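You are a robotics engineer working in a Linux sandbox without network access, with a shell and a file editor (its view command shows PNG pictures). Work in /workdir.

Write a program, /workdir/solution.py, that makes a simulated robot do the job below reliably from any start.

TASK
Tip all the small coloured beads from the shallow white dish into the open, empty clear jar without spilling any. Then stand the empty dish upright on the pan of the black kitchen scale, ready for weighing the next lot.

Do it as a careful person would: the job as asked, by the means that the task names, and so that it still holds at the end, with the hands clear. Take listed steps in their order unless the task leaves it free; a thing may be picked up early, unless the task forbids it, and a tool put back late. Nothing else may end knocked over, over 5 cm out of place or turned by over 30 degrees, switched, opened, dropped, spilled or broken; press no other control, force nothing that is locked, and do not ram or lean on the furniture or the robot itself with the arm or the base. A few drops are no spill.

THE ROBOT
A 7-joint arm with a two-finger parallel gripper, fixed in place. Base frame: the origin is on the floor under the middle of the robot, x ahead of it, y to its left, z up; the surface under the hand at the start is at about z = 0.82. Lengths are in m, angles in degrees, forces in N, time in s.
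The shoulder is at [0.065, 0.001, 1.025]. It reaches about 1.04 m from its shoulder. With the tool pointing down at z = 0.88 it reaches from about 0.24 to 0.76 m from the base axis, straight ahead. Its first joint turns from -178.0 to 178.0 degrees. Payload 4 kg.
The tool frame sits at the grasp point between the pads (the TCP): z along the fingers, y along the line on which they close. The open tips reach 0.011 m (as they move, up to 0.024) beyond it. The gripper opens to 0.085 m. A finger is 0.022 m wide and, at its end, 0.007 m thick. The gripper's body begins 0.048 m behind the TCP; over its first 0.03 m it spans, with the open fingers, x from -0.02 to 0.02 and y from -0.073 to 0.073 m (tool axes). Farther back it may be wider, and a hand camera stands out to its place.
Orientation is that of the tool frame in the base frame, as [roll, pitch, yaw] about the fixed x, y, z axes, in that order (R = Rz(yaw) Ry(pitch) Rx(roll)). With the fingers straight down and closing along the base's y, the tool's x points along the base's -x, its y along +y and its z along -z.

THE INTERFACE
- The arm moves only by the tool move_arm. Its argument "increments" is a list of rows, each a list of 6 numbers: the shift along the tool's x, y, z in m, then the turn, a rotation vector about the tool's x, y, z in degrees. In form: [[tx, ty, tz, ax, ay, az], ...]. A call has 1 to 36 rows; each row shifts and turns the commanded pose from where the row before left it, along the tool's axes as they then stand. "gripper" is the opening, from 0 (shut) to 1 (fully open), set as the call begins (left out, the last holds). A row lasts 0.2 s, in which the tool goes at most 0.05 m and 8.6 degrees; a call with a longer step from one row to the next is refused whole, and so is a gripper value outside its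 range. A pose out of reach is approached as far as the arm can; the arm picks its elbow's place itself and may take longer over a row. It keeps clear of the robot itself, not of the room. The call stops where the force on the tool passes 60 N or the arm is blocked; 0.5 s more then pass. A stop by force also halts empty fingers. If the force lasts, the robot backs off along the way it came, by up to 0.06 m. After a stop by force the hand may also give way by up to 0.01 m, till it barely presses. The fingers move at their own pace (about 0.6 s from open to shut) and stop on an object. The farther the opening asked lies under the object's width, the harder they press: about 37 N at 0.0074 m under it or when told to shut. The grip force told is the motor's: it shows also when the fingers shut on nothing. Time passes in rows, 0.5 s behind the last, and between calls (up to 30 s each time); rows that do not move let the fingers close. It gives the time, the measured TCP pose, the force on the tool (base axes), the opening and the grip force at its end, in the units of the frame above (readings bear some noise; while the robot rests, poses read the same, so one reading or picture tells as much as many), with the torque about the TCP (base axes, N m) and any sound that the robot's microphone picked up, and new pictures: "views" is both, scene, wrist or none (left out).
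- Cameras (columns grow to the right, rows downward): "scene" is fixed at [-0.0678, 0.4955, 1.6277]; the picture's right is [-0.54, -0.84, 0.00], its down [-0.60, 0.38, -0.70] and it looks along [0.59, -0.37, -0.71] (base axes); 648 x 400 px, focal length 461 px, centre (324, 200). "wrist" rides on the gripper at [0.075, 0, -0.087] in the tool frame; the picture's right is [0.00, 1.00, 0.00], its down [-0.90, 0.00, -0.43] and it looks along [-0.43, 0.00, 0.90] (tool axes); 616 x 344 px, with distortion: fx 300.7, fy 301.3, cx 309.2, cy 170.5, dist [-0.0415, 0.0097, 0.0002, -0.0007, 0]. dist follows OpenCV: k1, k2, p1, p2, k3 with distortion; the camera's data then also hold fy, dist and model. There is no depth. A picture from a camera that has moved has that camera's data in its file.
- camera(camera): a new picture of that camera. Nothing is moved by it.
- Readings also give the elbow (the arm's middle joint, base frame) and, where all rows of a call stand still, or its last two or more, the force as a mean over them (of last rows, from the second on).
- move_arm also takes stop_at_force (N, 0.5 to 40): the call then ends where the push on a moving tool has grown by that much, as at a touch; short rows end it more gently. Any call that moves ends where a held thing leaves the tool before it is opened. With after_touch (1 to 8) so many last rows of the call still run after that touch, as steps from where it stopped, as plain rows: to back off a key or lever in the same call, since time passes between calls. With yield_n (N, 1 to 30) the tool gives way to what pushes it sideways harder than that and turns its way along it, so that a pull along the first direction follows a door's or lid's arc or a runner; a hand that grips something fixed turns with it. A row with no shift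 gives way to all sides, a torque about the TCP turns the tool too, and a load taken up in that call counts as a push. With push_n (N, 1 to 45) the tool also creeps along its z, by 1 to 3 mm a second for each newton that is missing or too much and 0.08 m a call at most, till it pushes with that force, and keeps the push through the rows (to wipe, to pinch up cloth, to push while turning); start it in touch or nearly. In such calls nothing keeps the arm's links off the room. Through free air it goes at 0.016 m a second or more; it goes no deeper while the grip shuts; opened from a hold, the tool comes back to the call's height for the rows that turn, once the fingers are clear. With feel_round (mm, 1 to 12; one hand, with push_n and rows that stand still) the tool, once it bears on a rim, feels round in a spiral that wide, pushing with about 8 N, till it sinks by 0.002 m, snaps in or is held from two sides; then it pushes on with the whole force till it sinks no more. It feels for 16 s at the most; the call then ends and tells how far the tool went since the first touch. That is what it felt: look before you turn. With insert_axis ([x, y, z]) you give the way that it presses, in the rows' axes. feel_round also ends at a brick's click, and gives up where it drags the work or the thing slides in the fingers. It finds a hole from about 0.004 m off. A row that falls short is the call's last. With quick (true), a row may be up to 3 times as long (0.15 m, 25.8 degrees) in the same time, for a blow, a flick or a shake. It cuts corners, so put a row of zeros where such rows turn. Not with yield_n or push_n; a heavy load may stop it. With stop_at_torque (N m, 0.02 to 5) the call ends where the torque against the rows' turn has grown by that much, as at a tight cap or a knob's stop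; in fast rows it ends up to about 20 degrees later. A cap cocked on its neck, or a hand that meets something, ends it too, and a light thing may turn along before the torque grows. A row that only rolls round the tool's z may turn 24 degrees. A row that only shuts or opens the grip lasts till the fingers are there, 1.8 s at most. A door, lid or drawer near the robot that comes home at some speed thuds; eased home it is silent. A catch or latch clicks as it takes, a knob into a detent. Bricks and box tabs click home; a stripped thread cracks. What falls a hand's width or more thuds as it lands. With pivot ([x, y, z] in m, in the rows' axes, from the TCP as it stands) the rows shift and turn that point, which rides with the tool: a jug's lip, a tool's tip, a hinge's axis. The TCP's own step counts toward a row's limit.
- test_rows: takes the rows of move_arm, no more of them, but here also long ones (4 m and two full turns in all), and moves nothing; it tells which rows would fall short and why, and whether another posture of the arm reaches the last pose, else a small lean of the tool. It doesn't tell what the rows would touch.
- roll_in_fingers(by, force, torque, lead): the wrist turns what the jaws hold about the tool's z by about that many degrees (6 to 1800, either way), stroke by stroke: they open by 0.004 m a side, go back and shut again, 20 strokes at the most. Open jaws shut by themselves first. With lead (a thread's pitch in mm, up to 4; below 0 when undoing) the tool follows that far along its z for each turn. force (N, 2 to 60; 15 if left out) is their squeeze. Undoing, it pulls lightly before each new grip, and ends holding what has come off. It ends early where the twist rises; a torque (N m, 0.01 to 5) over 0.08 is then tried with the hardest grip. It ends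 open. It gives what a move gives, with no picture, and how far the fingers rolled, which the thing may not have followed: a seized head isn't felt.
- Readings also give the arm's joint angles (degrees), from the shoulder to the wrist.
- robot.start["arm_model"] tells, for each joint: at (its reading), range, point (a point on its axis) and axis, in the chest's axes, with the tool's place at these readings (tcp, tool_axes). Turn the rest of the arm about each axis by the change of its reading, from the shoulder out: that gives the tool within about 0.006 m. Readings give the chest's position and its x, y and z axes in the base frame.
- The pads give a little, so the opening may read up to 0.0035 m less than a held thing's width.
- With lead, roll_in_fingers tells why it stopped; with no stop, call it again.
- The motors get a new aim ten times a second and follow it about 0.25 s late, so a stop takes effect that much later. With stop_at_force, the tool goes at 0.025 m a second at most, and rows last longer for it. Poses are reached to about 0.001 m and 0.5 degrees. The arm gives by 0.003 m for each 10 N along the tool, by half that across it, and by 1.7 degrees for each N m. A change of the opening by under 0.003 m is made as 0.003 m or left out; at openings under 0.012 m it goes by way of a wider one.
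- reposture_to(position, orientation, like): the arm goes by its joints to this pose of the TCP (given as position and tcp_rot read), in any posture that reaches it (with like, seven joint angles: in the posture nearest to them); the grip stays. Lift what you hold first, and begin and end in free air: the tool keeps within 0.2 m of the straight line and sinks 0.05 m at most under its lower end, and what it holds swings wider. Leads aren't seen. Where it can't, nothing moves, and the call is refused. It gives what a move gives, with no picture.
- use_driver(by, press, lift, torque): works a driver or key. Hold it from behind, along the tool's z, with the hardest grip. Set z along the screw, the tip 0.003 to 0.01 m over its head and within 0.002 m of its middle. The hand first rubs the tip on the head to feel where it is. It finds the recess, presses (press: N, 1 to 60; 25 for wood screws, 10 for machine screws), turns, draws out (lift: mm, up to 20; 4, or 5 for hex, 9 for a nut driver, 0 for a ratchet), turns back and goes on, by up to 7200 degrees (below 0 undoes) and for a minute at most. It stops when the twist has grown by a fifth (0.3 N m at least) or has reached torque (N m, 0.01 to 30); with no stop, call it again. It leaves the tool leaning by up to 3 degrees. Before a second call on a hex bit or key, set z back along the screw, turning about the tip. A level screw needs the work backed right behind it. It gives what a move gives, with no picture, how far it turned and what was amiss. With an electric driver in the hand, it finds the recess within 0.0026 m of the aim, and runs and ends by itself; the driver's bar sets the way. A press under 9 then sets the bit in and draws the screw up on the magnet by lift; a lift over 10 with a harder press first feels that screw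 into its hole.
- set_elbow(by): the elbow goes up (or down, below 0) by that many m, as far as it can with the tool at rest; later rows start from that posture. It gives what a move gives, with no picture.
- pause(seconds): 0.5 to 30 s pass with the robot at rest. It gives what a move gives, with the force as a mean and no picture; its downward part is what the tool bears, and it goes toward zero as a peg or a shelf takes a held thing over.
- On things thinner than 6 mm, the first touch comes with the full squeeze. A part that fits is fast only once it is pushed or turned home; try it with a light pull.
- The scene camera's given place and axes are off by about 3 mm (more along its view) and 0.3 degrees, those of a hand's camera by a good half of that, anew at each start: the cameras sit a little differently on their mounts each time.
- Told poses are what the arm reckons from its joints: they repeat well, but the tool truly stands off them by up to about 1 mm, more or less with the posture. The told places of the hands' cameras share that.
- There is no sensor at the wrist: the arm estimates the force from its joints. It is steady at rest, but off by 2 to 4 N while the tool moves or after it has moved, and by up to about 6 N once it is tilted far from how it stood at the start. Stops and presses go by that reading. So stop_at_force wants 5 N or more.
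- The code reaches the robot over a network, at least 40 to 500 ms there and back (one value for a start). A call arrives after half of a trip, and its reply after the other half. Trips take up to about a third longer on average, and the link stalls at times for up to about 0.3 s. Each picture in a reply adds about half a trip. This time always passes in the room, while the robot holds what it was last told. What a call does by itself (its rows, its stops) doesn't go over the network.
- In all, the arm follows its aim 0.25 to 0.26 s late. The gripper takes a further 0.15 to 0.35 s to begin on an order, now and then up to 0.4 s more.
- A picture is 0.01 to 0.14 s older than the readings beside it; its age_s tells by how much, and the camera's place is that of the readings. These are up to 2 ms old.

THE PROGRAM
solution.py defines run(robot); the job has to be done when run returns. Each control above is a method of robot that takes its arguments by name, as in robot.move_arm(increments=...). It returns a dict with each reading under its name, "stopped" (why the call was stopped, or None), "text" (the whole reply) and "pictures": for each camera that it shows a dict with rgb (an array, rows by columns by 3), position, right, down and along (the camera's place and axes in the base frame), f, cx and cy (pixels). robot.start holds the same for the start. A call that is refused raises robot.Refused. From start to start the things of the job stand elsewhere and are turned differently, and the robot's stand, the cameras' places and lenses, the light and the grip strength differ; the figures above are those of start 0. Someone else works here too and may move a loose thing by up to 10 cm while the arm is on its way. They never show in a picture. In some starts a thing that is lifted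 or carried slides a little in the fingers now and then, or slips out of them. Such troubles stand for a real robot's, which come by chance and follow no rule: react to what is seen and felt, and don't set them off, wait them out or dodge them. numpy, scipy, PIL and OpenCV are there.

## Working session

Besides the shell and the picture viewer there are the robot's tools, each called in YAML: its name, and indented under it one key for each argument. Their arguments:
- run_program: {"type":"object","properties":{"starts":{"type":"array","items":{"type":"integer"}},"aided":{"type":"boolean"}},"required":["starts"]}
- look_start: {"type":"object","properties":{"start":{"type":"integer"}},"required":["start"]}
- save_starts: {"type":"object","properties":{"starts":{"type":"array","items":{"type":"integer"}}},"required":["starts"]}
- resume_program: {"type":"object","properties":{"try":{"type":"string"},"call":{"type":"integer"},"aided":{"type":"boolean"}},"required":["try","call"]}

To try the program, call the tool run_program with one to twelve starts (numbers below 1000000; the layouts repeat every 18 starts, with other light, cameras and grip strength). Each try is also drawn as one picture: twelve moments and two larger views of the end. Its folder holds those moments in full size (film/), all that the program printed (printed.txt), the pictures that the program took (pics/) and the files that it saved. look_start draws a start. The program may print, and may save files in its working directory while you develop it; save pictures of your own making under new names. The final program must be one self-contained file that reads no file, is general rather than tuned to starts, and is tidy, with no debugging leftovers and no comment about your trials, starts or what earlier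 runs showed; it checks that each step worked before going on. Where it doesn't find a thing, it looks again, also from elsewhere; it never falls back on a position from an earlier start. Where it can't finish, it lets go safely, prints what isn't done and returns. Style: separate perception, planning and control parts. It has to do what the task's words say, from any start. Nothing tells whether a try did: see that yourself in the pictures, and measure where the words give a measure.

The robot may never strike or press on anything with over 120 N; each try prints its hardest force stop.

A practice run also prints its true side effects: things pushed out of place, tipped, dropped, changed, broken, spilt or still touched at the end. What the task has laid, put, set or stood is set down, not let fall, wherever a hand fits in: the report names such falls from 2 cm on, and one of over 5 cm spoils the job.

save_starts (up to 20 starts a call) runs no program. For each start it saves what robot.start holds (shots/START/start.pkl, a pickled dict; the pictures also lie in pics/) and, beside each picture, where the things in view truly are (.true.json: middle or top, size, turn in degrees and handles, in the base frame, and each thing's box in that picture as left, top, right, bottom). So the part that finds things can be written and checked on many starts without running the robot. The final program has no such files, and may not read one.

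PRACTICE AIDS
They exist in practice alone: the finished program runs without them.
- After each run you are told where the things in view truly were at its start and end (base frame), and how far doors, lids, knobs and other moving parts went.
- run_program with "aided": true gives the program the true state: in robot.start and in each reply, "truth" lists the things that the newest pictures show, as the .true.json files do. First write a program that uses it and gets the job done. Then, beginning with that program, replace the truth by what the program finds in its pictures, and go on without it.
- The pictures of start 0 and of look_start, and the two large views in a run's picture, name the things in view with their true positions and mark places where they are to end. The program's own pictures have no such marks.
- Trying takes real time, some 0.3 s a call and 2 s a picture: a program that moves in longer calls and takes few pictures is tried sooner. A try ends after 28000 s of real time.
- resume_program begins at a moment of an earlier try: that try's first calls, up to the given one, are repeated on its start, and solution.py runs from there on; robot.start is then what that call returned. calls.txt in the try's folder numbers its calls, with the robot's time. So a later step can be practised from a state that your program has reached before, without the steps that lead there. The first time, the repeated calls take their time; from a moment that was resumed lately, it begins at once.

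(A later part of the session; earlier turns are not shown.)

```bash
cd /workdir && sed -n 460,900p solution.py
```

```text
    return np.linalg.inv(pose(swing @ before[:3, :3], now[:3, 3]))


def bead_mask(view, dish):
    """The pixels of the beads inside the dish (given by its frame), by their colours and the creases round them."""
    inside, well_inside = (view.hull(carried(dish, spokes(48) * (DISH_RADIUS - margin))) & (view.clear > 0)
                           for margin in (0.0015, 0.004))
    if not inside.any():
        return inside
    size = 2 * BEAD_RADIUS * view.focal[0] / np.linalg.norm(dish[:3, 3] - view.origin)
    colour = np.log(cv2.GaussianBlur(view.rgb, (0, 0), 0.8) + 0.02)
    colour -= colour.mean(2, keepdims=True)
    coloured = (np.linalg.norm(colour - np.median(colour[inside], 0), axis=2) > 0.13) & inside
    patches = ndimage.label(ndimage.binary_opening(coloured, iterations=2))[0]
    coloured = (patches > 0) & (np.bincount(patches.ravel())[patches] > 0.2 * size ** 2)
    disc = cv2.getStructuringElement(cv2.MORPH_ELLIPSE, (int(1.2 * size) | 1,) * 2)
    creases = (view.grey < 0.72 * cv2.morphologyEx(view.grey, cv2.MORPH_CLOSE, disc)) & well_inside
    beads = ndimage.binary_propagation(coloured, mask=coloured | creases)
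    return cv2.morphologyEx(np.uint8(beads), cv2.MORPH_CLOSE, disc) > 0


def find_beads(view, dish):
    """Evenly spaced points (in the dish's frame) that cover the beads in the dish; none if it looks empty."""
    bed, ticks = np.array(BEAD_BED), np.arange(-0.07, 0.07, 0.0007)
    arcs = np.r_[0, np.cumsum(np.linalg.norm(np.diff(bed, axis=0), axis=1))]
    flat = np.stack(np.meshgrid(ticks, ticks), -1).reshape(-1, 2) + 1e-6
    flat = flat[np.linalg.norm(flat, axis=1) < arcs[-1]]
    radius, depth = (np.interp(np.linalg.norm(flat, axis=1), arcs, column) for column in bed.T)
    points = np.c_[unit(flat) * radius[:, None], -depth]
    return points[view.read(np.float32(bead_mask(view, dish)), view.project(carried(dish, points))) > 0.5]


def heap_heading(beads):
    """The heading of the long axis of the heap, toward its blunt end, or None for a few beads."""
    if len(beads) < 600:
        return None
    points = beads[:, :2] - beads[:, :2].mean(0)
    axis = np.linalg.eigh(np.cov(points.T))[1][:, 1]
    return heading_of(-axis if np.sum((points @ axis) ** 3) > 0 else axis)


def heap_span(beads):
    """The heap's width across the way of the pour, and how far its middle lies to the left of the lip."""
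    right, left = np.percentile(beads[:, 1], [3, 97]) if len(beads) else (0.0, 0.0)
    return left - right, (left + right) / 2


def find_stray(view, near, half):
    """A bead (x, y) that lies on the bare table, as a small spot darker in some colour than all round it, or None."""
    raster, score = Raster(near, half, 0.0015, BEAD_RADIUS / 2), 0
    around = 2.2 * BEAD_RADIUS * spokes(12)
    for channel in cv2.split(view.rgb):
        plane, shown = raster.sample(view, channel)
        plane, shown = ndimage.gaussian_filter(plane, 1.0), ndimage.binary_erosion(shown, iterations=2)
        ring = np.ma.array([raster.moved(plane, by) for by in around],
                           mask=[raster.moved(shown, by) == 0 for by in around])
        score = np.maximum(score, (ring.min(0) - ring.ptp(0) - plane).filled(0) * shown * (ring.count(0) > 7))
    centre, value = raster.best(score)
    return centre if value > 0.07 else None


def scale_template(heading, step):
    """Weights for darkness about the pan's middle: the scale's top is dark, its display and surroundings are not."""
    ticks = np.arange(-round(0.18 / step), round(0.18 / step) + 1) * step
    x, y = np.meshgrid(ticks, ticks, indexing='ij')
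    c, s, _ = level(heading)
    along, across, corner = c * x + s * y + PAN_OFFSET, c * y - s * x, 0.02
    over = np.stack([np.abs(along) - SCALE_HALF[0] + corner, np.abs(across) - SCALE_HALF[1] + corner])
    outside = np.linalg.norm(np.maximum(over, 0), axis=0) + np.minimum(over.max(0), 0) - corner
    weights = np.where(outside < 0, 1.0, -1.0) * np.minimum(np.abs(outside) / step, 1) * (outside < 0.03)
    weights[(np.abs(along + 0.085) < 0.012) & (np.abs(across) < 0.028)] = -3
    return np.float32(weights / np.abs(weights).sum())


def find_scale(view, near, half):
    """The middle (x, y) of the scale's pan, or None. Of places that fit a part view alike, the near one wins."""
    display = ndimage.binary_closing((view.tint((-1, 2, -1)) > 0.07) & (view.grey > 0.33), iterations=5)
    floor = view.tint((1, 0, -1)) > 0.18
    dark = np.where(display | floor, -1, np.clip((0.42 - view.grey) / 0.08, -1, 1))
    centre, headings = near, np.arange(0, 360, 10)
    for step, reach in ((0.005, half), (0.002, 0.015)):
        raster = Raster(centre, reach, step, SCALE_HEIGHT, margin=0.18)
        evidence, shown = np.float32(raster.sample(view, dark))
        pull = 0.06 * np.exp(-np.sum((raster.points[..., :2] - near) ** 2, -1) / 0.02 ** 2)

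        def fit(heading):
            weights = scale_template(heading, step)
            score, cover = (cv2.filter2D(image, -1, kernel, borderType=cv2.BORDER_CONSTANT)
                            for image, kernel in ((evidence * shown, weights), (shown, np.abs(weights))))
            return *raster.best(score / np.maximum(cover, 0.35) + pull + 0.1 * cover), heading

        centre, value, heading = max(map(fit, headings), key=lambda found: found[1])
        headings = heading + np.arange(-6, 6.1, 1.5)
    return centre if value > 0.8 else None


def find_shut_jar(view, near, half):
    """The shut jar (x, y), by its pink lid, or None."""
    raster = Raster(near, half, 0.003, SHUT_JAR_HEIGHT - 0.004)
    pink, shown = raster.sample(view, np.minimum(view.tint((1, -1, 0)) - 0.45, view.tint((0, -1, 1)) - 0.1))
    evidence = np.float32(np.where(pink > 0, 1, -0.5) * shown)
    size = 2 * round(LID_RADIUS / raster.step) + 1
    disc = np.float32(cv2.getStructuringElement(cv2.MORPH_ELLIPSE, (size, size)))
    centre, value = raster.best(cv2.GaussianBlur(cv2.filter2D(evidence, -1, disc / disc.sum()), (0, 0), 1))
    return centre if value > 0.25 else None


def find_bottle(views, near, half):
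    """The spray bottle (x, y), as the upright line through its teal label and neck, or None."""
    score = 0
    for view in views:
        teal = (view.tint((-1, 1, 0)) > 0.35) & (np.abs(view.tint((0, 1, -1))) < 0.22)
        teal = cv2.morphologyEx(np.float32(teal), cv2.MORPH_OPEN, np.ones((2, 2)))
        for height in (0.04, 0.06, 0.08, 0.10, 0.12, 0.20, 0.22, 0.24):
            raster = Raster(near, half, 0.004, height)
            there, shown = raster.sample(view, teal)
            score = score + np.minimum(ndimage.uniform_filter(there * shown, 12) / 0.15, 1)
    centre, value = raster.best(ndimage.gaussian_filter(score, 2))
    return centre if value > 2 else None


def find_walls(views, things):
    """The walls (outward normal, offset), by the table's back edge and right end, along which they run."""
    middle = np.mean(things, 0)
    raster = Raster(middle, 0.7, 0.004, 0.0)
    slopes = []
    for view in views:
        grey, shown = raster.sample(view, np.log(view.grey + 0.1))
        shown = ndimage.binary_erosion(shown & (ndimage.maximum_filter(grey, 7) > np.log(0.7)), iterations=3)
        slope = np.stack([ndimage.gaussian_filter(grey, 1.2, order=order) for order in ((1, 0), (0, 1))], -1)
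        keep = shown & (np.linalg.norm(slope, axis=-1) > 0.008)
        slopes.append((raster.points[keep][:, :2], unit(slope[keep])))
    points, brighter = (np.concatenate(part) for part in zip(*slopes))

    def strongest(heading):
        normal, along = level(heading)[:2], level(heading + 90)[:2]
        beyond, span = max(np.dot(things, normal)) + 0.02, np.dot(things, along)
        beside = (points @ along > span.min() - 0.12) & (points @ along < span.max() + 0.12)
        offsets = points[beside & (brighter @ normal < -0.96)] @ normal
        votes, edges = np.histogram(offsets, beyond + np.arange(0, 0.5, 0.004))
        votes = ndimage.uniform_filter1d(votes.astype(float), 3)
        first = int(np.argmax(votes >= 0.7 * votes.max()))
        offset = edges[first] + 0.004 if votes.max() > 25 else beyond + 0.12
        return votes.max(), heading, (normal, offset)

    _, heading, back = max((strongest(h) for h in heading_of(middle) + np.arange(-60, 61)), key=lambda e: e[0])
    return [(back[0], back[1] + WALL_GAP), strongest(heading - 90)[2]]


# ============================================================== planning
#
# A stance is the held dish's x, y, z, heading and tilt. A leg is a function
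# from 0..1 to a tool pose. Both may stand for many candidates at once.

BEARINGS = np.arange(95.0, 136.0, 2.0)   # of the fingers, round the rim from the pouring lip
HOVER = 0.012           # of the dish over its place, just after the pinch
CARRY_HEIGHT = 0.185    # of the rim's middle over the table
EASY_REACH = 0.55       # of the carried dish from the robot's axis
CARRY_TILT = 45.0       # the hand is about upright, so that it can turn any way
READY_TILT = 62.0       # the beads have gathered at the wall but cannot leave
FULL_TILT = 146.0
LIP_SETBACK = 0.010     # of the lip from the jar's axis; the beads fall a little ahead of it
LIP_HEIGHTS = ((READY_TILT, 73.0, 85.0), (0.030, 0.012, 0.005))   # over the jar, by tilt
HEADROOM = 0.038        # of the hand over the table, for the flat things that lie there
CAMERA_IN_TOOL = pose(Rotation.from_euler('YZ', (-25.5, 90), degrees=True).as_matrix(), (0.075, 0, -0.087))


@dataclass
class Room:
    """Where the things (x, y) and the walls were last seen."""
    dish: np.ndarray = None
    heap: float = None      # heading of the blunt end of the beads' heap
    jar: np.ndarray = None
    pan: np.ndarray = None
    shut_jar: np.ndarray = None
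    bottle: np.ndarray = None
    walls: list = field(default_factory=list)

    def rim_height(self, spot):
        """Of the dish when it stands there, on the table or on the scale."""
        on_scale = self.pan is not None and np.linalg.norm(spot - self.pan) < 0.10
        return DISH_HEIGHT + SCALE_HEIGHT * on_scale

    def standing(self, spot, heading):
        return stance(at_height(spot, self.rim_height(spot)), heading)

    def crosswise(self, heading):
        """A cost for pouring that way. Only with its blunt end first does the heap stay narrower than the jar."""
        off = 0 * heading if self.heap is None else np.abs(wrapped(heading - self.heap))
        return np.interp(off, (0, 4, 12, 180), (0, 0.1, 1.2, 3))

    def clearance(self, points, radii=0.0, with_jar=True):
        """Least distance of each row of balls from the walls, the tall things and the robot's stand."""
        posts = [(self.shut_jar, JAR_RADIUS, SHUT_JAR_HEIGHT), (self.bottle, BOTTLE_RADIUS, BOTTLE_HEIGHT),
                 (self.jar if with_jar else None, JAR_RADIUS, JAR_HEIGHT), ROBOT_COLUMN, ROBOT_MAST]
        gaps = [offset - points[..., :2] @ normal for normal, offset in self.walls]
        gaps += [gap_to_post(points, *post) for post in posts if post[0] is not None]
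        return (np.min(gaps, 0) - radii).min(-1)


def gap_to_post(points, centre, radius, height):
    beside = np.linalg.norm(points[..., :2] - centre[:2], axis=-1) - radius
    return np.hypot(np.maximum(beside, 0), np.maximum(points[..., 2] - TABLE_Z - height, 0))


def bearing_of(grip):
    return side_of(grip) * heading_of(grip[:3, 3] + 0.01 * grip[:3, 2])


def with_lip(grip, bearing):
    """The same hold, with the dish's frame turned so that its lip lies that far ahead of the fingers."""
    return dish_frame((0, 0, 0), side_of(grip) * (bearing - bearing_of(grip))) @ grip


def backed_off(tool, distance):
    """The tool drawn straight up the wall that it pinches."""
    slant = np.radians(GRIP_SLANT)
    return tool @ pose(position=distance * np.array([np.sin(slant), 0, -np.cos(slant)]))


def stance(centre, heading, tilt=0.0):
    centre = np.asarray(centre)
    return np.stack(np.broadcast_arrays(centre[..., 0], centre[..., 1], centre[..., 2], heading, tilt), -1)


def stance_of(tool, grip):
    dish = tool @ np.linalg.inv(grip)
    heading = heading_of(dish[..., :3, 1]) - 90
    tilt = np.degrees(np.arctan2(np.sum(dish[..., :3, 2] * level(heading), -1), dish[..., 2, 2]))
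    return stance(dish[..., :3, 3], heading, tilt)


def holding(where, grip):
    return dish_frame(where[..., :3], where[..., 3], where[..., 4]) @ grip


def within(reach, spot):
    """The spot's x and y, drawn in toward the robot where they lie beyond that reach."""
    return spot[..., :2] * np.minimum(1, reach / np.linalg.norm(spot[..., :2], axis=-1, keepdims=True))


def waiting_stance(spot, heading):
    """The dish carried toward a spot, as far as the upright hand reaches with ease."""
    return stance(at_height(within(EASY_REACH, spot), CARRY_HEIGHT), heading, CARRY_TILT)


def pouring_stance(jar, heading, tilt, grip, lift=0.0):
    """The dish tipped with its lip close over the jar's mouth, or as high as the hand needs."""
    lip = at_height(jar, jar[2] + JAR_HEIGHT + lift + np.interp(tilt, *LIP_HEIGHTS)) - LIP_SETBACK * level(heading)
    where = stance(lip - DISH_RADIUS * dish_frame((0, 0, 0), heading, tilt)[..., :3, 0], heading, tilt)
    lowest = (carried(holding(where, grip), ArmModel.HAND[:, :3])[..., 2] - ArmModel.HAND[:, 3]).min(-1)
    where[..., 2] += np.maximum(TABLE_Z + HEADROOM + 0.003 - lowest, 0)
    return where


def straight(a, b):
    return lambda part: blend(a, b, part)


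def backward(leg):
    return lambda part: leg(1 - part)


def carrying(a, b, grip):
    return lambda part: holding(a + part * (b - a), grip)


def tipping(jar, heading, tilt_a, tilt_b, grip, lift=0.0):
    return lambda part: holding(pouring_stance(jar, heading, tilt_a + part * (tilt_b - tilt_a), grip, lift), grip)


def approach_legs(grasp):
    """From high over the dish down to the grasp."""
    near = backed_off(grasp, 0.05)
    return straight(shifted(near, 0.10 * UP), near), straight(near, grasp)


def legs_to_jar(start, jar, heading, grip):
    """Tilt the dish first, and turn it on the way to the jar."""
    tilted = waiting_stance(start, start[..., 3])
    return carrying(start, tilted, grip), carrying(tilted, waiting_stance(jar, heading), grip)


def final_approach(jar, heading, grip, lift=0.0):
    return carrying(waiting_stance(jar, heading), pouring_stance(jar, heading, READY_TILT, grip, lift), grip)


class Preview:
    """Plays legs through on the arm's model for many candidates, and rates them."""

    def __init__(self, model, room, joints, count):
        self.model, self.room = model, room
        self.joints = np.tile(joints, (count, 1))
        self.margin = np.full(count, np.inf)      # to the joints' ends
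        self.clearance = np.full(count, np.inf)   # to walls and things
        self.headroom = np.full(count, np.inf)    # over the table
        self.miss = np.zeros(count)
        self.travel = np.zeros(count)
        self.poses = []

    def play(self, leg, steps, grip=None, at_jar=False):
        fingers, (low, high) = len(self.model.FINGERS), self.model.limits.T
        for step in range(1, steps + 1):
            target = np.broadcast_to(leg(step / steps), (len(self.joints), 4, 4))
            joints = self.model.track(self.joints, target)
            self.travel += np.abs(joints - self.joints).max(1)
            self.joints = joints
            self.margin = np.minimum(self.margin, np.minimum(joints - low, high - joints).min(1))
            distance, angle = gap_between(self.model.forward(joints)[0], target)
            self.miss = np.maximum(self.miss, distance + 0.003 * angle)
            centres, radii = self.model.balls(joints)
            upper_arm = gap_to_post(self.model.upper_arm(joints), *ROBOT_MAST).min(1) - LINK_RADIUS
            self.clearance = np.min([self.clearance, self.room.clearance(centres, radii), upper_arm], 0)
            self.headroom = np.minimum(self.headroom, (centres[..., 2] - radii - TABLE_Z)[:, fingers:].min(1))
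            if grip is not None:
                dish = carried(target @ np.linalg.inv(grip), dish_outline())
                self.clearance = np.minimum(self.clearance, self.room.clearance(dish, -0.015, not at_jar))
            self.poses.append(target)
        return self

    def let_go(self, grasp):
        down, close_in = approach_legs(grasp)
        return self.play(backward(close_in), 2).play(backward(down), 2)

    def options(self, choices, cost=0.0):
        """The workable candidates, best first."""
        merit = (np.minimum(self.margin / 20, 1) + 2 * np.minimum(self.clearance / 0.05, 1)
                 - self.travel / 800 - cost)
        works = (self.margin > 3) & (self.clearance > 0.006) & (self.headroom > HEADROOM - 0.012) & (self.miss < 0.006)
        return [Option(choices[k], merit[k], self.joints[k], [poses[k] for poses in self.poses])
                for k in np.argsort(-merit) if works[k]]


@dataclass
class Option:
    """A workable choice, with the joint angles at its end and the tool's poses on the way."""
    choice: object
    merit: float
    joints: np.ndarray
    route: list


def combinations(*choices):
    return [grid.ravel() for grid in np.meshgrid(*choices, indexing='ij')]


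def looking_at(target, distance, swing, steep):
    """The tool pose that aims the hand's camera at the target, that steeply and swung about it."""
    camera = dish_frame(target, heading_of(target) + swing, steep) @ pose(
        [[0, 0, 1], [-1, 0, 0], [0, -1, 0]], (-distance, 0, 0))
    return camera @ np.linalg.inv(CAMERA_IN_TOOL)


def plan_look(model, room, tool, joints, target, distance):
    """Tool poses from which the hand's camera sees the target from above."""
    swing, steep = combinations(np.arange(-90.0, 91.0, 30.0), (90.0, 78.0, 66.0, 54.0))
    goal = looking_at(target, distance, swing, steep)
    preview = Preview(model, room, joints, len(goal)).play(straight(tool, goal), 14)
    return preview.options(goal, (90 - steep) / 60 + np.abs(swing) / 150)


def lip_cost(room, tool, grip, bearing):
    """The cost of pouring the level dish over the lip at that bearing. A lip far from the hand gives it room."""
    return room.crosswise(stance_of(tool, with_lip(grip, bearing))[..., 3]) + (BEARINGS[-1] - bearing) / 150


def preview_grasp(model, room, tool, joints, grip, heading):
    down, close_in = approach_legs(holding(room.standing(room.dish, heading), grip))
    preview = Preview(model, room, joints, len(heading))
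    return preview.play(straight(tool, down(0.0)), 16).play(down, 2).play(close_in, 2)


def plan_pick(model, room, tool, joints, to_pour):
    """Choices (grip, heading, the lip's heading) for taking the dish, rated with the pour that may follow."""
    options, heading = [], np.arange(-180.0, 180.0, 7.5)
    standing, lifted = room.standing(room.dish, heading), stance(at_height(room.dish, CARRY_HEIGHT), heading)
    for grip in (wall_grip(1), wall_grip(-1)):
        preview = preview_grasp(model, room, tool, joints, grip, heading)
        preview.play(carrying(standing, lifted, grip), 3, grip)
        if not to_pour:
            options += preview.options([(grip, h, None) for h in heading])
            continue
        least = lip_cost(room, holding(lifted, grip)[:, None], grip, BEARINGS).min(1)
        for option in preview.options(range(len(heading)), least)[:12]:
            for pour in plan_pour(model, room, option.route[-1], option.joints, grip)[:1]:
                options.append(replace(option, choice=(grip, heading[option.choice], pour.choice[1][3]),
                                       merit=option.merit + least[option.choice] + pour.merit))
    return sorted(options, key=lambda option: -option.merit)


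def plan_turn(model, room, tool, joints, by):
    """Choices (grip, heading, turn) for turning the dish where it stands: by that angle, else by a part of it."""
    options, (heading, turn) = [], combinations(np.arange(-180.0, 180.0, 7.5), by * np.array([1.0, 0.7, 0.4]))
    before, after = room.standing(room.dish, heading), room.standing(room.dish, heading + turn)
    for grip in (wall_grip(1), wall_grip(-1)):
        preview = preview_grasp(model, room, tool, joints, grip, heading).play(carrying(before, after, grip), 10)
        options += preview.let_go(holding(after, grip)).options(
            [(grip, *choice) for choice in zip(heading, turn)], np.abs(by - turn) / 10)
    return sorted(options, key=lambda option: -option.merit)


def plan_pour(model, room, tool, joints, grip):
    """Choices (grip, starting stance, heading) for the pour. A dish that is tilted already keeps its lip."""
    bearings = {BEARINGS[np.argmin(lip_cost(room, tool, grip, BEARINGS))], np.mean(BEARINGS)}
    if stance_of(tool, grip)[4] > CARRY_TILT / 2:
        bearings = {bearing_of(grip)}
    bearing, turn = combinations(list(bearings), np.arange(-240.0, 241.0, 10.0))
    cost, grip = lip_cost(room, tool, grip, bearing), with_lip(grip, bearing)
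    start = stance_of(tool, grip)
    heading = start[:, 3] + turn
    preview = Preview(model, room, joints, len(heading))
    tilt, turn = legs_to_jar(start, room.jar, heading, grip)
    preview.play(tilt, 5, grip).play(turn, 20, grip).play(final_approach(room.jar, heading, grip), 5, grip)
    preview.play(tipping(room.jar, heading, READY_TILT, FULL_TILT, grip), 16, grip, at_jar=True)
    return preview.options(list(zip(grip, start, heading)), cost)


def plan_set_down(model, room, joints, start, grip, spot):
    """Headings at which the held dish can be stood on a spot and the hand drawn away."""
    heading = start[3] + np.arange(-200.0, 201.0, 10.0)
    over, down = stance(at_height(spot, CARRY_HEIGHT), heading), room.standing(spot, heading)
    preview = Preview(model, room, joints, len(heading))
    preview.play(carrying(start, over, grip), 20, grip).play(carrying(over, down, grip), 3, grip)
    return preview.let_go(holding(down, grip)).options(heading)


# =============================================================== control

# Paces: the most that the tool shifts and turns in one row.
BRISK, STEADY, GENTLE, CREEPING, POURING = (0.04, 7.0), (0.024, 5.0), (0.008, 2.0), (0.002, 1.0), (0.002, 0.5)
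MAX_ROWS = 36
STILL = [0.0] * 6


def rows_through(start, poses):
    """The increments that take the tool from the start through the poses."""
    steps = np.linalg.inv(np.array([start, *poses[:-1]])) @ np.array(poses)
    return np.hstack([steps[:, :3, 3], Rotation.from_matrix(steps[:, :3, :3]).as_rotvec(degrees=True)]).tolist()


def paced(start, legs, pace):
```

```bash
cd /workdir && sed -n 900,1321p solution.py
```

```text
def paced(start, legs, pace):
    """Poses along the legs, one for each row, in batches that each ease in and out."""
    marks = np.array([start] + [leg(part) for leg in legs for part in np.linspace(0, 1, 25)])
    distance, angle = gap_between(marks[:-1], marks[1:])
    effort = np.cumsum(np.r_[0, np.maximum(distance / pace[0], angle / pace[1]) + 1e-6])
    batches = int(np.ceil(effort[-1] / (MAX_ROWS - 2)))
    rows = np.arange(int(np.ceil(effort[-1] / batches)) + 2)
    ramp = np.cumsum(np.minimum(np.minimum(rows + 1, rows[::-1] + 1), 3))
    for batch in range(batches):
        index = np.interp((batch + ramp / ramp[-1]) * effort[-1] / batches, effort, np.arange(len(marks)))
        before = np.minimum(index.astype(int), len(marks) - 2)
        yield blend(marks[before], marks[before + 1], (index - before)[:, None])


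class Arm:
    """Moves the tool, and keeps the robot's last readings."""

    def __init__(self, robot):
        self.robot, self.model = robot, ArmModel(robot.start)
        self.note(robot.start)

    def note(self, reply, aim=None):
        """Takes in a reply. The next rows count from halfway between the aim and the measured pose."""
        self.tool = pose(Rotation.from_euler('xyz', reply['tcp_rot'], degrees=True).as_matrix(), reply['position'])
        self.joints, self.opening = np.array(reply['joint angles']), reply['opening']
        self.aim = self.tool if aim is None or reply['stopped'] else blend(aim, self.tool, 0.5)

    def move(self, pace, *legs, **options):
        """Follows the legs. With stop_at_force, tells whether a touch ended the move."""
        for poses in paced(self.aim, legs, pace):
            reply = self.robot.move_arm(increments=rows_through(self.aim, poses), **options)
            self.note(reply, poses[-1])
            if reply['stopped'] and 'stop_at_force' in options:
                return True
            distance, angle = gap_between(self.tool, poses[-1])
            if reply['stopped'] or distance > 0.008 or angle > 3:
                self.aim = self.tool
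                raise Trouble(reply['stopped'] or 'the arm fell short of a pose')
        return False

    def go(self, pace, target, **options):
        return self.move(pace, straight(self.aim, target), **options)

    def set_opening(self, opening):
        self.note(self.robot.move_arm(increments=[STILL] * 3, gripper=opening / MAX_OPENING), self.aim)

    def take_posture(self, target, like):
        """Goes to the target in the posture nearest to those joint angles; tells whether it could."""
        try:
            self.note(self.robot.reposture_to(
                position=target[:3, 3].tolist(), like=[float(angle) for angle in like],
                orientation=Rotation.from_matrix(target[:3, :3]).as_euler('xyz', degrees=True).tolist()))
        except self.robot.Refused:
            return False
        return True

    def first_feasible(self, options, purpose):
        """The best option whose route the robot itself finds within its reach."""
        for option in options[:6]:
            route = option.route[::-1][::1 + len(option.route) // MAX_ROWS][::-1]
            if 'would fall short' not in self.robot.test_rows(increments=rows_through(self.aim, route)):
                return option.choice
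        raise Trouble(f'there is no safe way to {purpose}')

    def views(self, cameras='both'):
        """New pictures, by camera, with the robot's own parts masked."""
        reply = self.robot.move_arm(increments=[STILL], views=cameras)
        self.note(reply, self.aim)
        views = {name: View(picture) for name, picture in reply['pictures'].items()}
        views['wrist'].hide_fingers(self.tool, self.opening)
        if 'scene' in views:
            centres, radii = self.model.balls(self.joints[None])
            for centre, radius in zip(centres[0], radii):
                views['scene'].hide_ball(centre, radius + 0.005)
        return views


# =============================================================== the job

APPROACH_OPENING = 0.030
PINCH_OPENINGS = (0.0012, 0.014)   # what the fingers read with the wall between them
LEAST_DEPTH = 0.011                # of the pads on the wall, for a pour
MAX_ASKEW = 6.0                    # of the heap to the way of the pour
MAX_WIDTH = 0.042                  # of the heap on its way to the lip
CENTRING = 0.7                     # the part of the heap's seen offset that the aim makes up for
LEAVING_TILT = 100.0               # from here on, beads go over the lip
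TOUCH_FORCE = 6.0                  # at which the lowered dish stands
BUMP_FORCE = 10.0                  # at which the fingers have met something
POUR_STOPS = (72, 82, 90, 96, 102, 108, 114, 121, 129, 138, FULL_TILT)   # tilts at which the aim is checked
DOUBT = {'dish': 0.008, 'jar': 0.008, 'shut_jar': 0.02, 'pan': 0.02}     # of a thing seen in passing
SCENE_DOUBT = 0.03                                                       # of what the scene camera finds
ATTEMPTS, MAX_TURNS, MAX_REGATHERINGS, MAX_POURS, ROUNDS = 4, 4, 3, 3, 30


class Job:
    """The steps of the task, each checked before the next."""

    def __init__(self, robot):
        self.arm, self.room = Arm(robot), Room()
        self.middle = None              # of the working area
        self.grip = self.seat = None    # while the dish is held
        self.beads = None               # as last seen in the dish
        self.surveyed = self.emptied = self.unspilled = self.on_pan = False
        self.turns = self.regatherings = self.pours = 0

    # ----------------------------------------------------------- looking

    def observe(self, subject=None, cameras='both'):
        """Updates the grip and the room from new pictures; gives what the hand's camera found, and the views."""
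        views = self.arm.views(cameras)
        found = self.observe_standing_dish(views, subject) if self.grip is None else self.observe_held_dish(views)
        for name, find in (('jar', find_jar), ('shut_jar', find_shut_jar), ('pan', find_scale)):
            found |= self.track(name, find, views, subject)
        return found, views

    def track(self, name, find, views, subject):
        """Updates a thing's place; gives its name if the hand's camera found it.

        The subject is measured anew. Other things, seen less well, change only if they have clearly moved,
        and by a long way only if the scene camera does not see them where they were.
        """
        last = getattr(self.room, name)
        near, half = (self.middle, 0.6) if last is None else (last, 0.14)

        def seen_by(camera):
            usable = camera in views and views[camera].steepness(at_height(near, 0.06)) > 30
            return find(views[camera], near, half) if usable else None

        place, found, doubt = seen_by('wrist'), {name}, 0.0 if name == subject else DOUBT[name]
        if place is None or name != subject and last is not None and np.linalg.norm(place - last) > SCENE_DOUBT:
            rough = seen_by('scene')
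            if place is None or rough is not None and np.linalg.norm(rough - last) < np.linalg.norm(rough - place):
                place, found, doubt = rough, set(), SCENE_DOUBT
        if place is not None and (last is None or np.linalg.norm(place - last) > doubt):
            setattr(self.room, name, place)
        return found

    def observe_standing_dish(self, views, subject):
        """Finds the dish on the table or on the scale and looks at the beads in it; then masks it."""
        room = self.room

        def find(view, near, half):
            for height in (DISH_HEIGHT, DISH_HEIGHT + SCALE_HEIGHT):
                place = find_dish(view, near, half, height)
                if place is not None and room.rim_height(place) == height:
                    return place

        found = self.track('dish', find, views, subject)
        if room.dish is None:
            return found
        self.look_into_dish(views, pose(position=room.standing(room.dish, 0.0)[:3]))
        if subject in found:
            room.heap = heap_heading(self.beads)
        return found

    def observe_held_dish(self, views):
        """Measures how the dish sits in the fingers and looks for beads in it; then masks it."""
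        self.require_hold()
        seat = find_seat(views['wrist'], self.arm.tool, side_of(self.grip), self.seat)
        if seat is not None:
            self.seat, self.grip = seat, regripped(self.grip, seat)
        self.look_into_dish(views, self.arm.tool @ np.linalg.inv(self.grip))
        return set() if seat is None else {'grip'}

    def look_into_dish(self, views, dish):
        self.beads = find_beads(views['wrist'], dish)
        for view in views.values():
            view.hide(carried(dish, 1.03 * dish_outline(32)))

    def look_at(self, place, distance, subject=None):
        arm = self.arm
        options = plan_look(arm.model, self.room, arm.tool, arm.joints, at_height(place, 0.04), distance)
        arm.go(BRISK, arm.first_feasible(options, 'look from above'))
        return self.observe(subject)

    def locate(self, name, distance):
        """Finds a thing with the empty hand's camera: from close by, else from elsewhere over the table."""
        aside = 0.22 * level(heading_of(self.middle) + 90)[:2]
        for spot in (self.middle, self.middle + aside, self.middle - aside, None):
            if getattr(self.room, name) is not None:
                found, views = self.look_at(getattr(self.room, name), distance, name)
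                if name in found:
                    return found, views
                setattr(self.room, name, None)
            if spot is not None:
                self.look_at(spot, 0.42)
        raise Trouble(f'the {name} is nowhere to be seen')

    def survey(self):
        """Takes a handy posture over the table and finds the things and the walls."""
        if self.middle is None:
            scene = View(self.arm.robot.start['pictures']['scene'])
            aim = (scene.origin + scene.axes[2] * (TABLE_Z - scene.origin[2]) / scene.axes[2, 2])[:2]
            seen = [find(scene, aim, 0.6) for find in (find_jar, find_dish, find_scale)]
            self.middle = 0.53 * unit(np.mean([place[:2] for place in seen if place is not None] or [aim], 0))
        self.arm.take_posture(looking_at(at_height(self.middle, 0), 0.5, 0.0, 75.0),
                              (heading_of(self.middle), 0, 0, 90, 0, 60, 0))
        self.room = Room()
        found, views = self.observe()
        views = list(views.values())
        self.map_surroundings(views)
        for name in ('pan', 'jar'):
            if name not in found:
                views.append(self.locate(name, 0.42)[1]['wrist'])
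                self.map_surroundings(views)
        self.surveyed = True

    def map_surroundings(self, views):
        room = self.room
        room.bottle = find_bottle(views, self.middle, 0.7)
        things = [at[:2] for at in (room.dish, room.jar, room.pan, room.shut_jar, room.bottle) if at is not None]
        room.walls = find_walls(views, things or [self.middle])

    def inspect_dish(self):
        """Looks down into the standing dish: is it empty, and on the pan?"""
        self.locate('dish', 0.30)
        self.emptied = self.pours > 0 and len(self.beads) == 0
        self.on_pan = np.linalg.norm(self.room.dish - self.room.pan) < 0.03

    def inspect_jar(self):
        """Looks down at the jar: has a bead gone beside it?"""
        room, view = self.room, self.locate('jar', 0.28)[1]['wrist']
        view.hide_post(room.jar, JAR_RADIUS, RING_HEIGHT)
        if room.shut_jar is not None:
            view.hide_post(room.shut_jar, JAR_RADIUS + 0.01, SHUT_JAR_HEIGHT)
        self.unspilled = find_stray(view, room.jar, 0.2) is None

    def moved_since(self, earlier, names):
        pairs = [(getattr(earlier, name), getattr(self.room, name)) for name in names]
        return any(np.linalg.norm(a - b) > 0.015 for a, b in pairs if a is not None and b is not None)

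    # ------------------------------------------------------------ taking

    def require_hold(self):
        if not PINCH_OPENINGS[0] < self.arm.opening < PINCH_OPENINGS[1]:
            self.grip = None
            raise Trouble('the dish is not between the fingers')

    def take_dish(self):
        """Lifts the dish level. If its heap cannot be poured lengthwise, only turns the dish where it stands."""
        arm, room = self.arm, self.room
        options = plan_pick(arm.model, room, arm.tool, arm.joints, self.must_pour())
        grip, heading, lip = arm.first_feasible(options, 'take the dish')
        askew = 0.0 if lip is None or room.heap is None else wrapped(lip - room.heap)
        worth_turning = abs(askew) > MAX_ASKEW and self.turns < MAX_TURNS
        options = plan_turn(arm.model, room, arm.tool, arm.joints, askew) if worth_turning else []
        if options:
            self.turns += 1
            self.turn_dish(*arm.first_feasible(options, 'turn the dish'))
        else:
            self.grasp(grip, heading)
            self.lift(CARRY_HEIGHT, STEADY)

    def turn_dish(self, grip, heading, by):
        self.grasp(grip, heading)
        start = stance_of(self.arm.aim, self.grip)
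        self.arm.move(STEADY, carrying(start, stance(start[:3], start[3] + by), self.grip))
        self.observe(cameras='wrist')
        self.release(self.room.dish)

    def grasp(self, grip, heading):
        """Pinches the dish's wall and raises the dish just clear of its place."""
        arm, room = self.arm, self.room
        planned = replace(room)

        def legs():
            return approach_legs(holding(room.standing(room.dish, heading), grip))

        for pace, part, opening in ((BRISK, 0.0, MAX_OPENING), (STEADY, 1.0, APPROACH_OPENING)):
            arm.go(pace, legs()[0](part), gripper=opening / MAX_OPENING)
            if 'dish' not in self.observe()[0] or self.moved_since(planned, ('dish', 'jar', 'shut_jar')):
                raise Trouble('things are not where they were')
        if arm.move(GENTLE, legs()[1], stop_at_force=BUMP_FORCE):
            raise Trouble('the fingers met something on their way to the wall')
        arm.set_opening(0.0)
        self.grip, self.seat, self.on_pan = grip, SEAT, False
        self.lift(room.rim_height(room.dish) + HOVER, GENTLE)

    def lift(self, height, pace):
        self.require_hold()
        self.hold_level(self.room.dish, height, pace)
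        if 'grip' not in self.observe(cameras='wrist')[0]:
            raise Trouble('the dish is not seen in the hand')

    def hold_level(self, spot, height, pace):
        start = stance_of(self.arm.aim, self.grip)
        self.arm.move(pace, carrying(start, stance(at_height(spot, height), start[3]), self.grip))

    # ----------------------------------------------------------- pouring

    def must_pour(self):
        return not self.emptied and self.pours < MAX_POURS

    def pour(self):
        """Empties the dish into the jar, and starts anew if the jar has moved or beads stay behind."""
        arm, room = self.arm, self.room
        for _ in range(ATTEMPTS):
            options = plan_pour(arm.model, room, arm.aim, arm.joints, self.grip)
            self.grip, start, heading = arm.first_feasible(options, 'pour')
            planned = replace(room)
            arm.move(STEADY, *legs_to_jar(start, room.jar, heading, self.grip))
            self.observe('jar')
            if self.seat[0] < LEAST_DEPTH:
                raise Trouble('the dish has slid too far in the fingers')
            if not self.moved_since(planned, ('jar', 'shut_jar')):
                self.pours += self.tip(heading)
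            self.observe()
            self.emptied = self.pours > 0 and len(self.beads) == 0
            if not self.must_pour():
                return
        raise Trouble('the jar is not seen under the dish')

    def tip(self, heading):
        """Tips the dish slowly about its lip over the jar and rights it again; tells whether it went all the way."""
        arm, room = self.arm, self.room
        jar, tilt, planned = room.jar, READY_TILT, replace(room)
        arm.move(STEADY, final_approach(jar, heading, self.grip))
        try:
            for stop in POUR_STOPS:
                found = self.observe('jar')[0]
                if self.moved_since(planned, ('jar',)) or tilt < 90 and not {'jar', 'grip'} <= found:
                    return False
                width, aside = heap_span(self.beads)
                if width > MAX_WIDTH and tilt < LEAVING_TILT and self.regatherings < MAX_REGATHERINGS:
                    self.regatherings, self.turns = self.regatherings + 1, 0
                    raise Trouble('the beads lie too wide for the mouth of the jar')
                jar = room.jar - CENTRING * np.clip(aside, -0.01, 0.01) * level(heading + 90)
                arm.move(POURING if 80 < stop < 140 else CREEPING, tipping(jar, heading, tilt, stop, self.grip))
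                tilt = stop
            return True
        finally:
            self.require_hold()
            tilt = stance_of(arm.aim, self.grip)[4]
            arm.move(STEADY, tipping(jar, heading, tilt, READY_TILT, self.grip, lift=0.01),
                     backward(final_approach(jar, heading, self.grip, lift=0.01)))

    # ------------------------------------------------------ setting down

    def set_down(self, name):
        """Stands the dish on the pan or at its own former place."""
        arm, room = self.arm, self.room
        for _ in range(ATTEMPTS):
            arm.go(STEADY, shifted(arm.aim, max(TABLE_Z + CARRY_HEIGHT - stance_of(arm.aim, self.grip)[2], 0) * UP))
            spot, start, planned = getattr(room, name), stance_of(arm.aim, self.grip), replace(room)
            heading = arm.first_feasible(plan_set_down(arm.model, room, arm.joints, start, self.grip, spot),
                                         'set the dish down')
            arm.move(STEADY, carrying(start, stance(at_height(spot, CARRY_HEIGHT), heading), self.grip))
            self.observe()
            if not self.moved_since(planned, ('pan',)):
                self.hold_level(spot, room.rim_height(spot) + 0.03, STEADY)
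                self.observe()
            if not self.moved_since(planned, ('pan',)):
                break
        else:
            raise Trouble('the scale does not stay where it was seen')
        self.release(spot)

    def release(self, spot):
        """Lowers the dish till it touches, lets go and draws the hand away."""
        arm, room = self.arm, self.room
        self.hold_level(spot, room.rim_height(spot) + 0.009, GENTLE)
        if not arm.go(CREEPING, shifted(arm.aim, -0.02 * UP), stop_at_force=TOUCH_FORCE):
            raise Trouble('the dish found nothing to stand on')
        room.dish, self.grip = spot, None
        arm.set_opening(APPROACH_OPENING)
        down, close_in = approach_legs(arm.aim)
        arm.move(GENTLE, backward(close_in))
        arm.move(STEADY, backward(down), gripper=1.0)

    # --------------------------------------------------------- the whole

    def advance(self):
        """Looks what is left to do and does it; tells whether nothing was left."""
        if self.grip is None:
            if not self.surveyed:
                self.survey()
            self.inspect_dish()
            if self.on_pan and not self.must_pour():
                self.inspect_jar()
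                return True
            self.take_dish()
            return False
        if self.must_pour():
            self.pour()
        self.set_down('pan')
        return False

    def recover(self):
        """Stands a held dish down again and raises the open hand, so that the job can be taken up afresh."""
        arm = self.arm
        for name in ('dish', 'pan'):
            with suppress(Trouble):
                if self.grip is not None:
                    self.require_hold()
                    self.set_down(name)
        if self.grip is None:
            self.surveyed = False
            with suppress(Trouble):
                if PINCH_OPENINGS[0] < arm.opening < APPROACH_OPENING - 0.005:
                    arm.set_opening(APPROACH_OPENING)
                place = arm.aim[:3, 3]
                if place[2] < TABLE_Z + CARRY_HEIGHT:
                    arm.go(GENTLE, shifted(arm.aim, 0.04 * UP))
                    arm.go(STEADY, shifted(arm.aim, 0.08 * UP), gripper=1.0)
                arm.go(STEADY, pose(arm.aim[:3, :3], at_height(within(0.5, place), 0.33)), gripper=1.0)


def run(robot):
    job = Job(robot)
    for _ in range(ROUNDS):
        try:
            if job.advance():
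                break
        except (Trouble, robot.Refused) as trouble:
            print(f'Trouble: {trouble}.')
            job.recover()
    else:
        job.recover()
    for done, what in ((job.emptied, 'emptying the dish into the jar'),
                       (job.on_pan, 'standing the dish on the pan'),
                       (job.unspilled, 'making sure that no bead lies beside the jar')):
        print(f'{"Done" if done else "Not done"}: {what}.')
```

```bash
cd /workdir && cat > dev/pourframes.py <<'E'
import sys,glob,cv2,numpy as np
for run in sys.argv[1:]:
    W=sorted(glob.glob(f'/workdir/runs/{run}/pics/*_wrist.png'))
    W=[w for w in W if 28<=int(w.split('/')[-1][:3])<=56][-12:]
    ims=[]
    for w in W:
        im=cv2.imread(w); cv2.putText(im,w.split('/')[-1][:3],(4,16),0,0.6,(0,0,255),2); ims.append(im)
    while len(ims)%3: ims.append(np.zeros_like(ims[0]))
    cv2.imwrite(f'/workdir/pf_{run}.png',np.vstack([np.hstack(ims[k:k+3]) for k in range(0,len(ims),3)]))
E
python dev/pourframes.py 030_start736826 030_start739228; ls pf_*
```

```text
pf_030_start736826.png
pf_030_start739228.png
```

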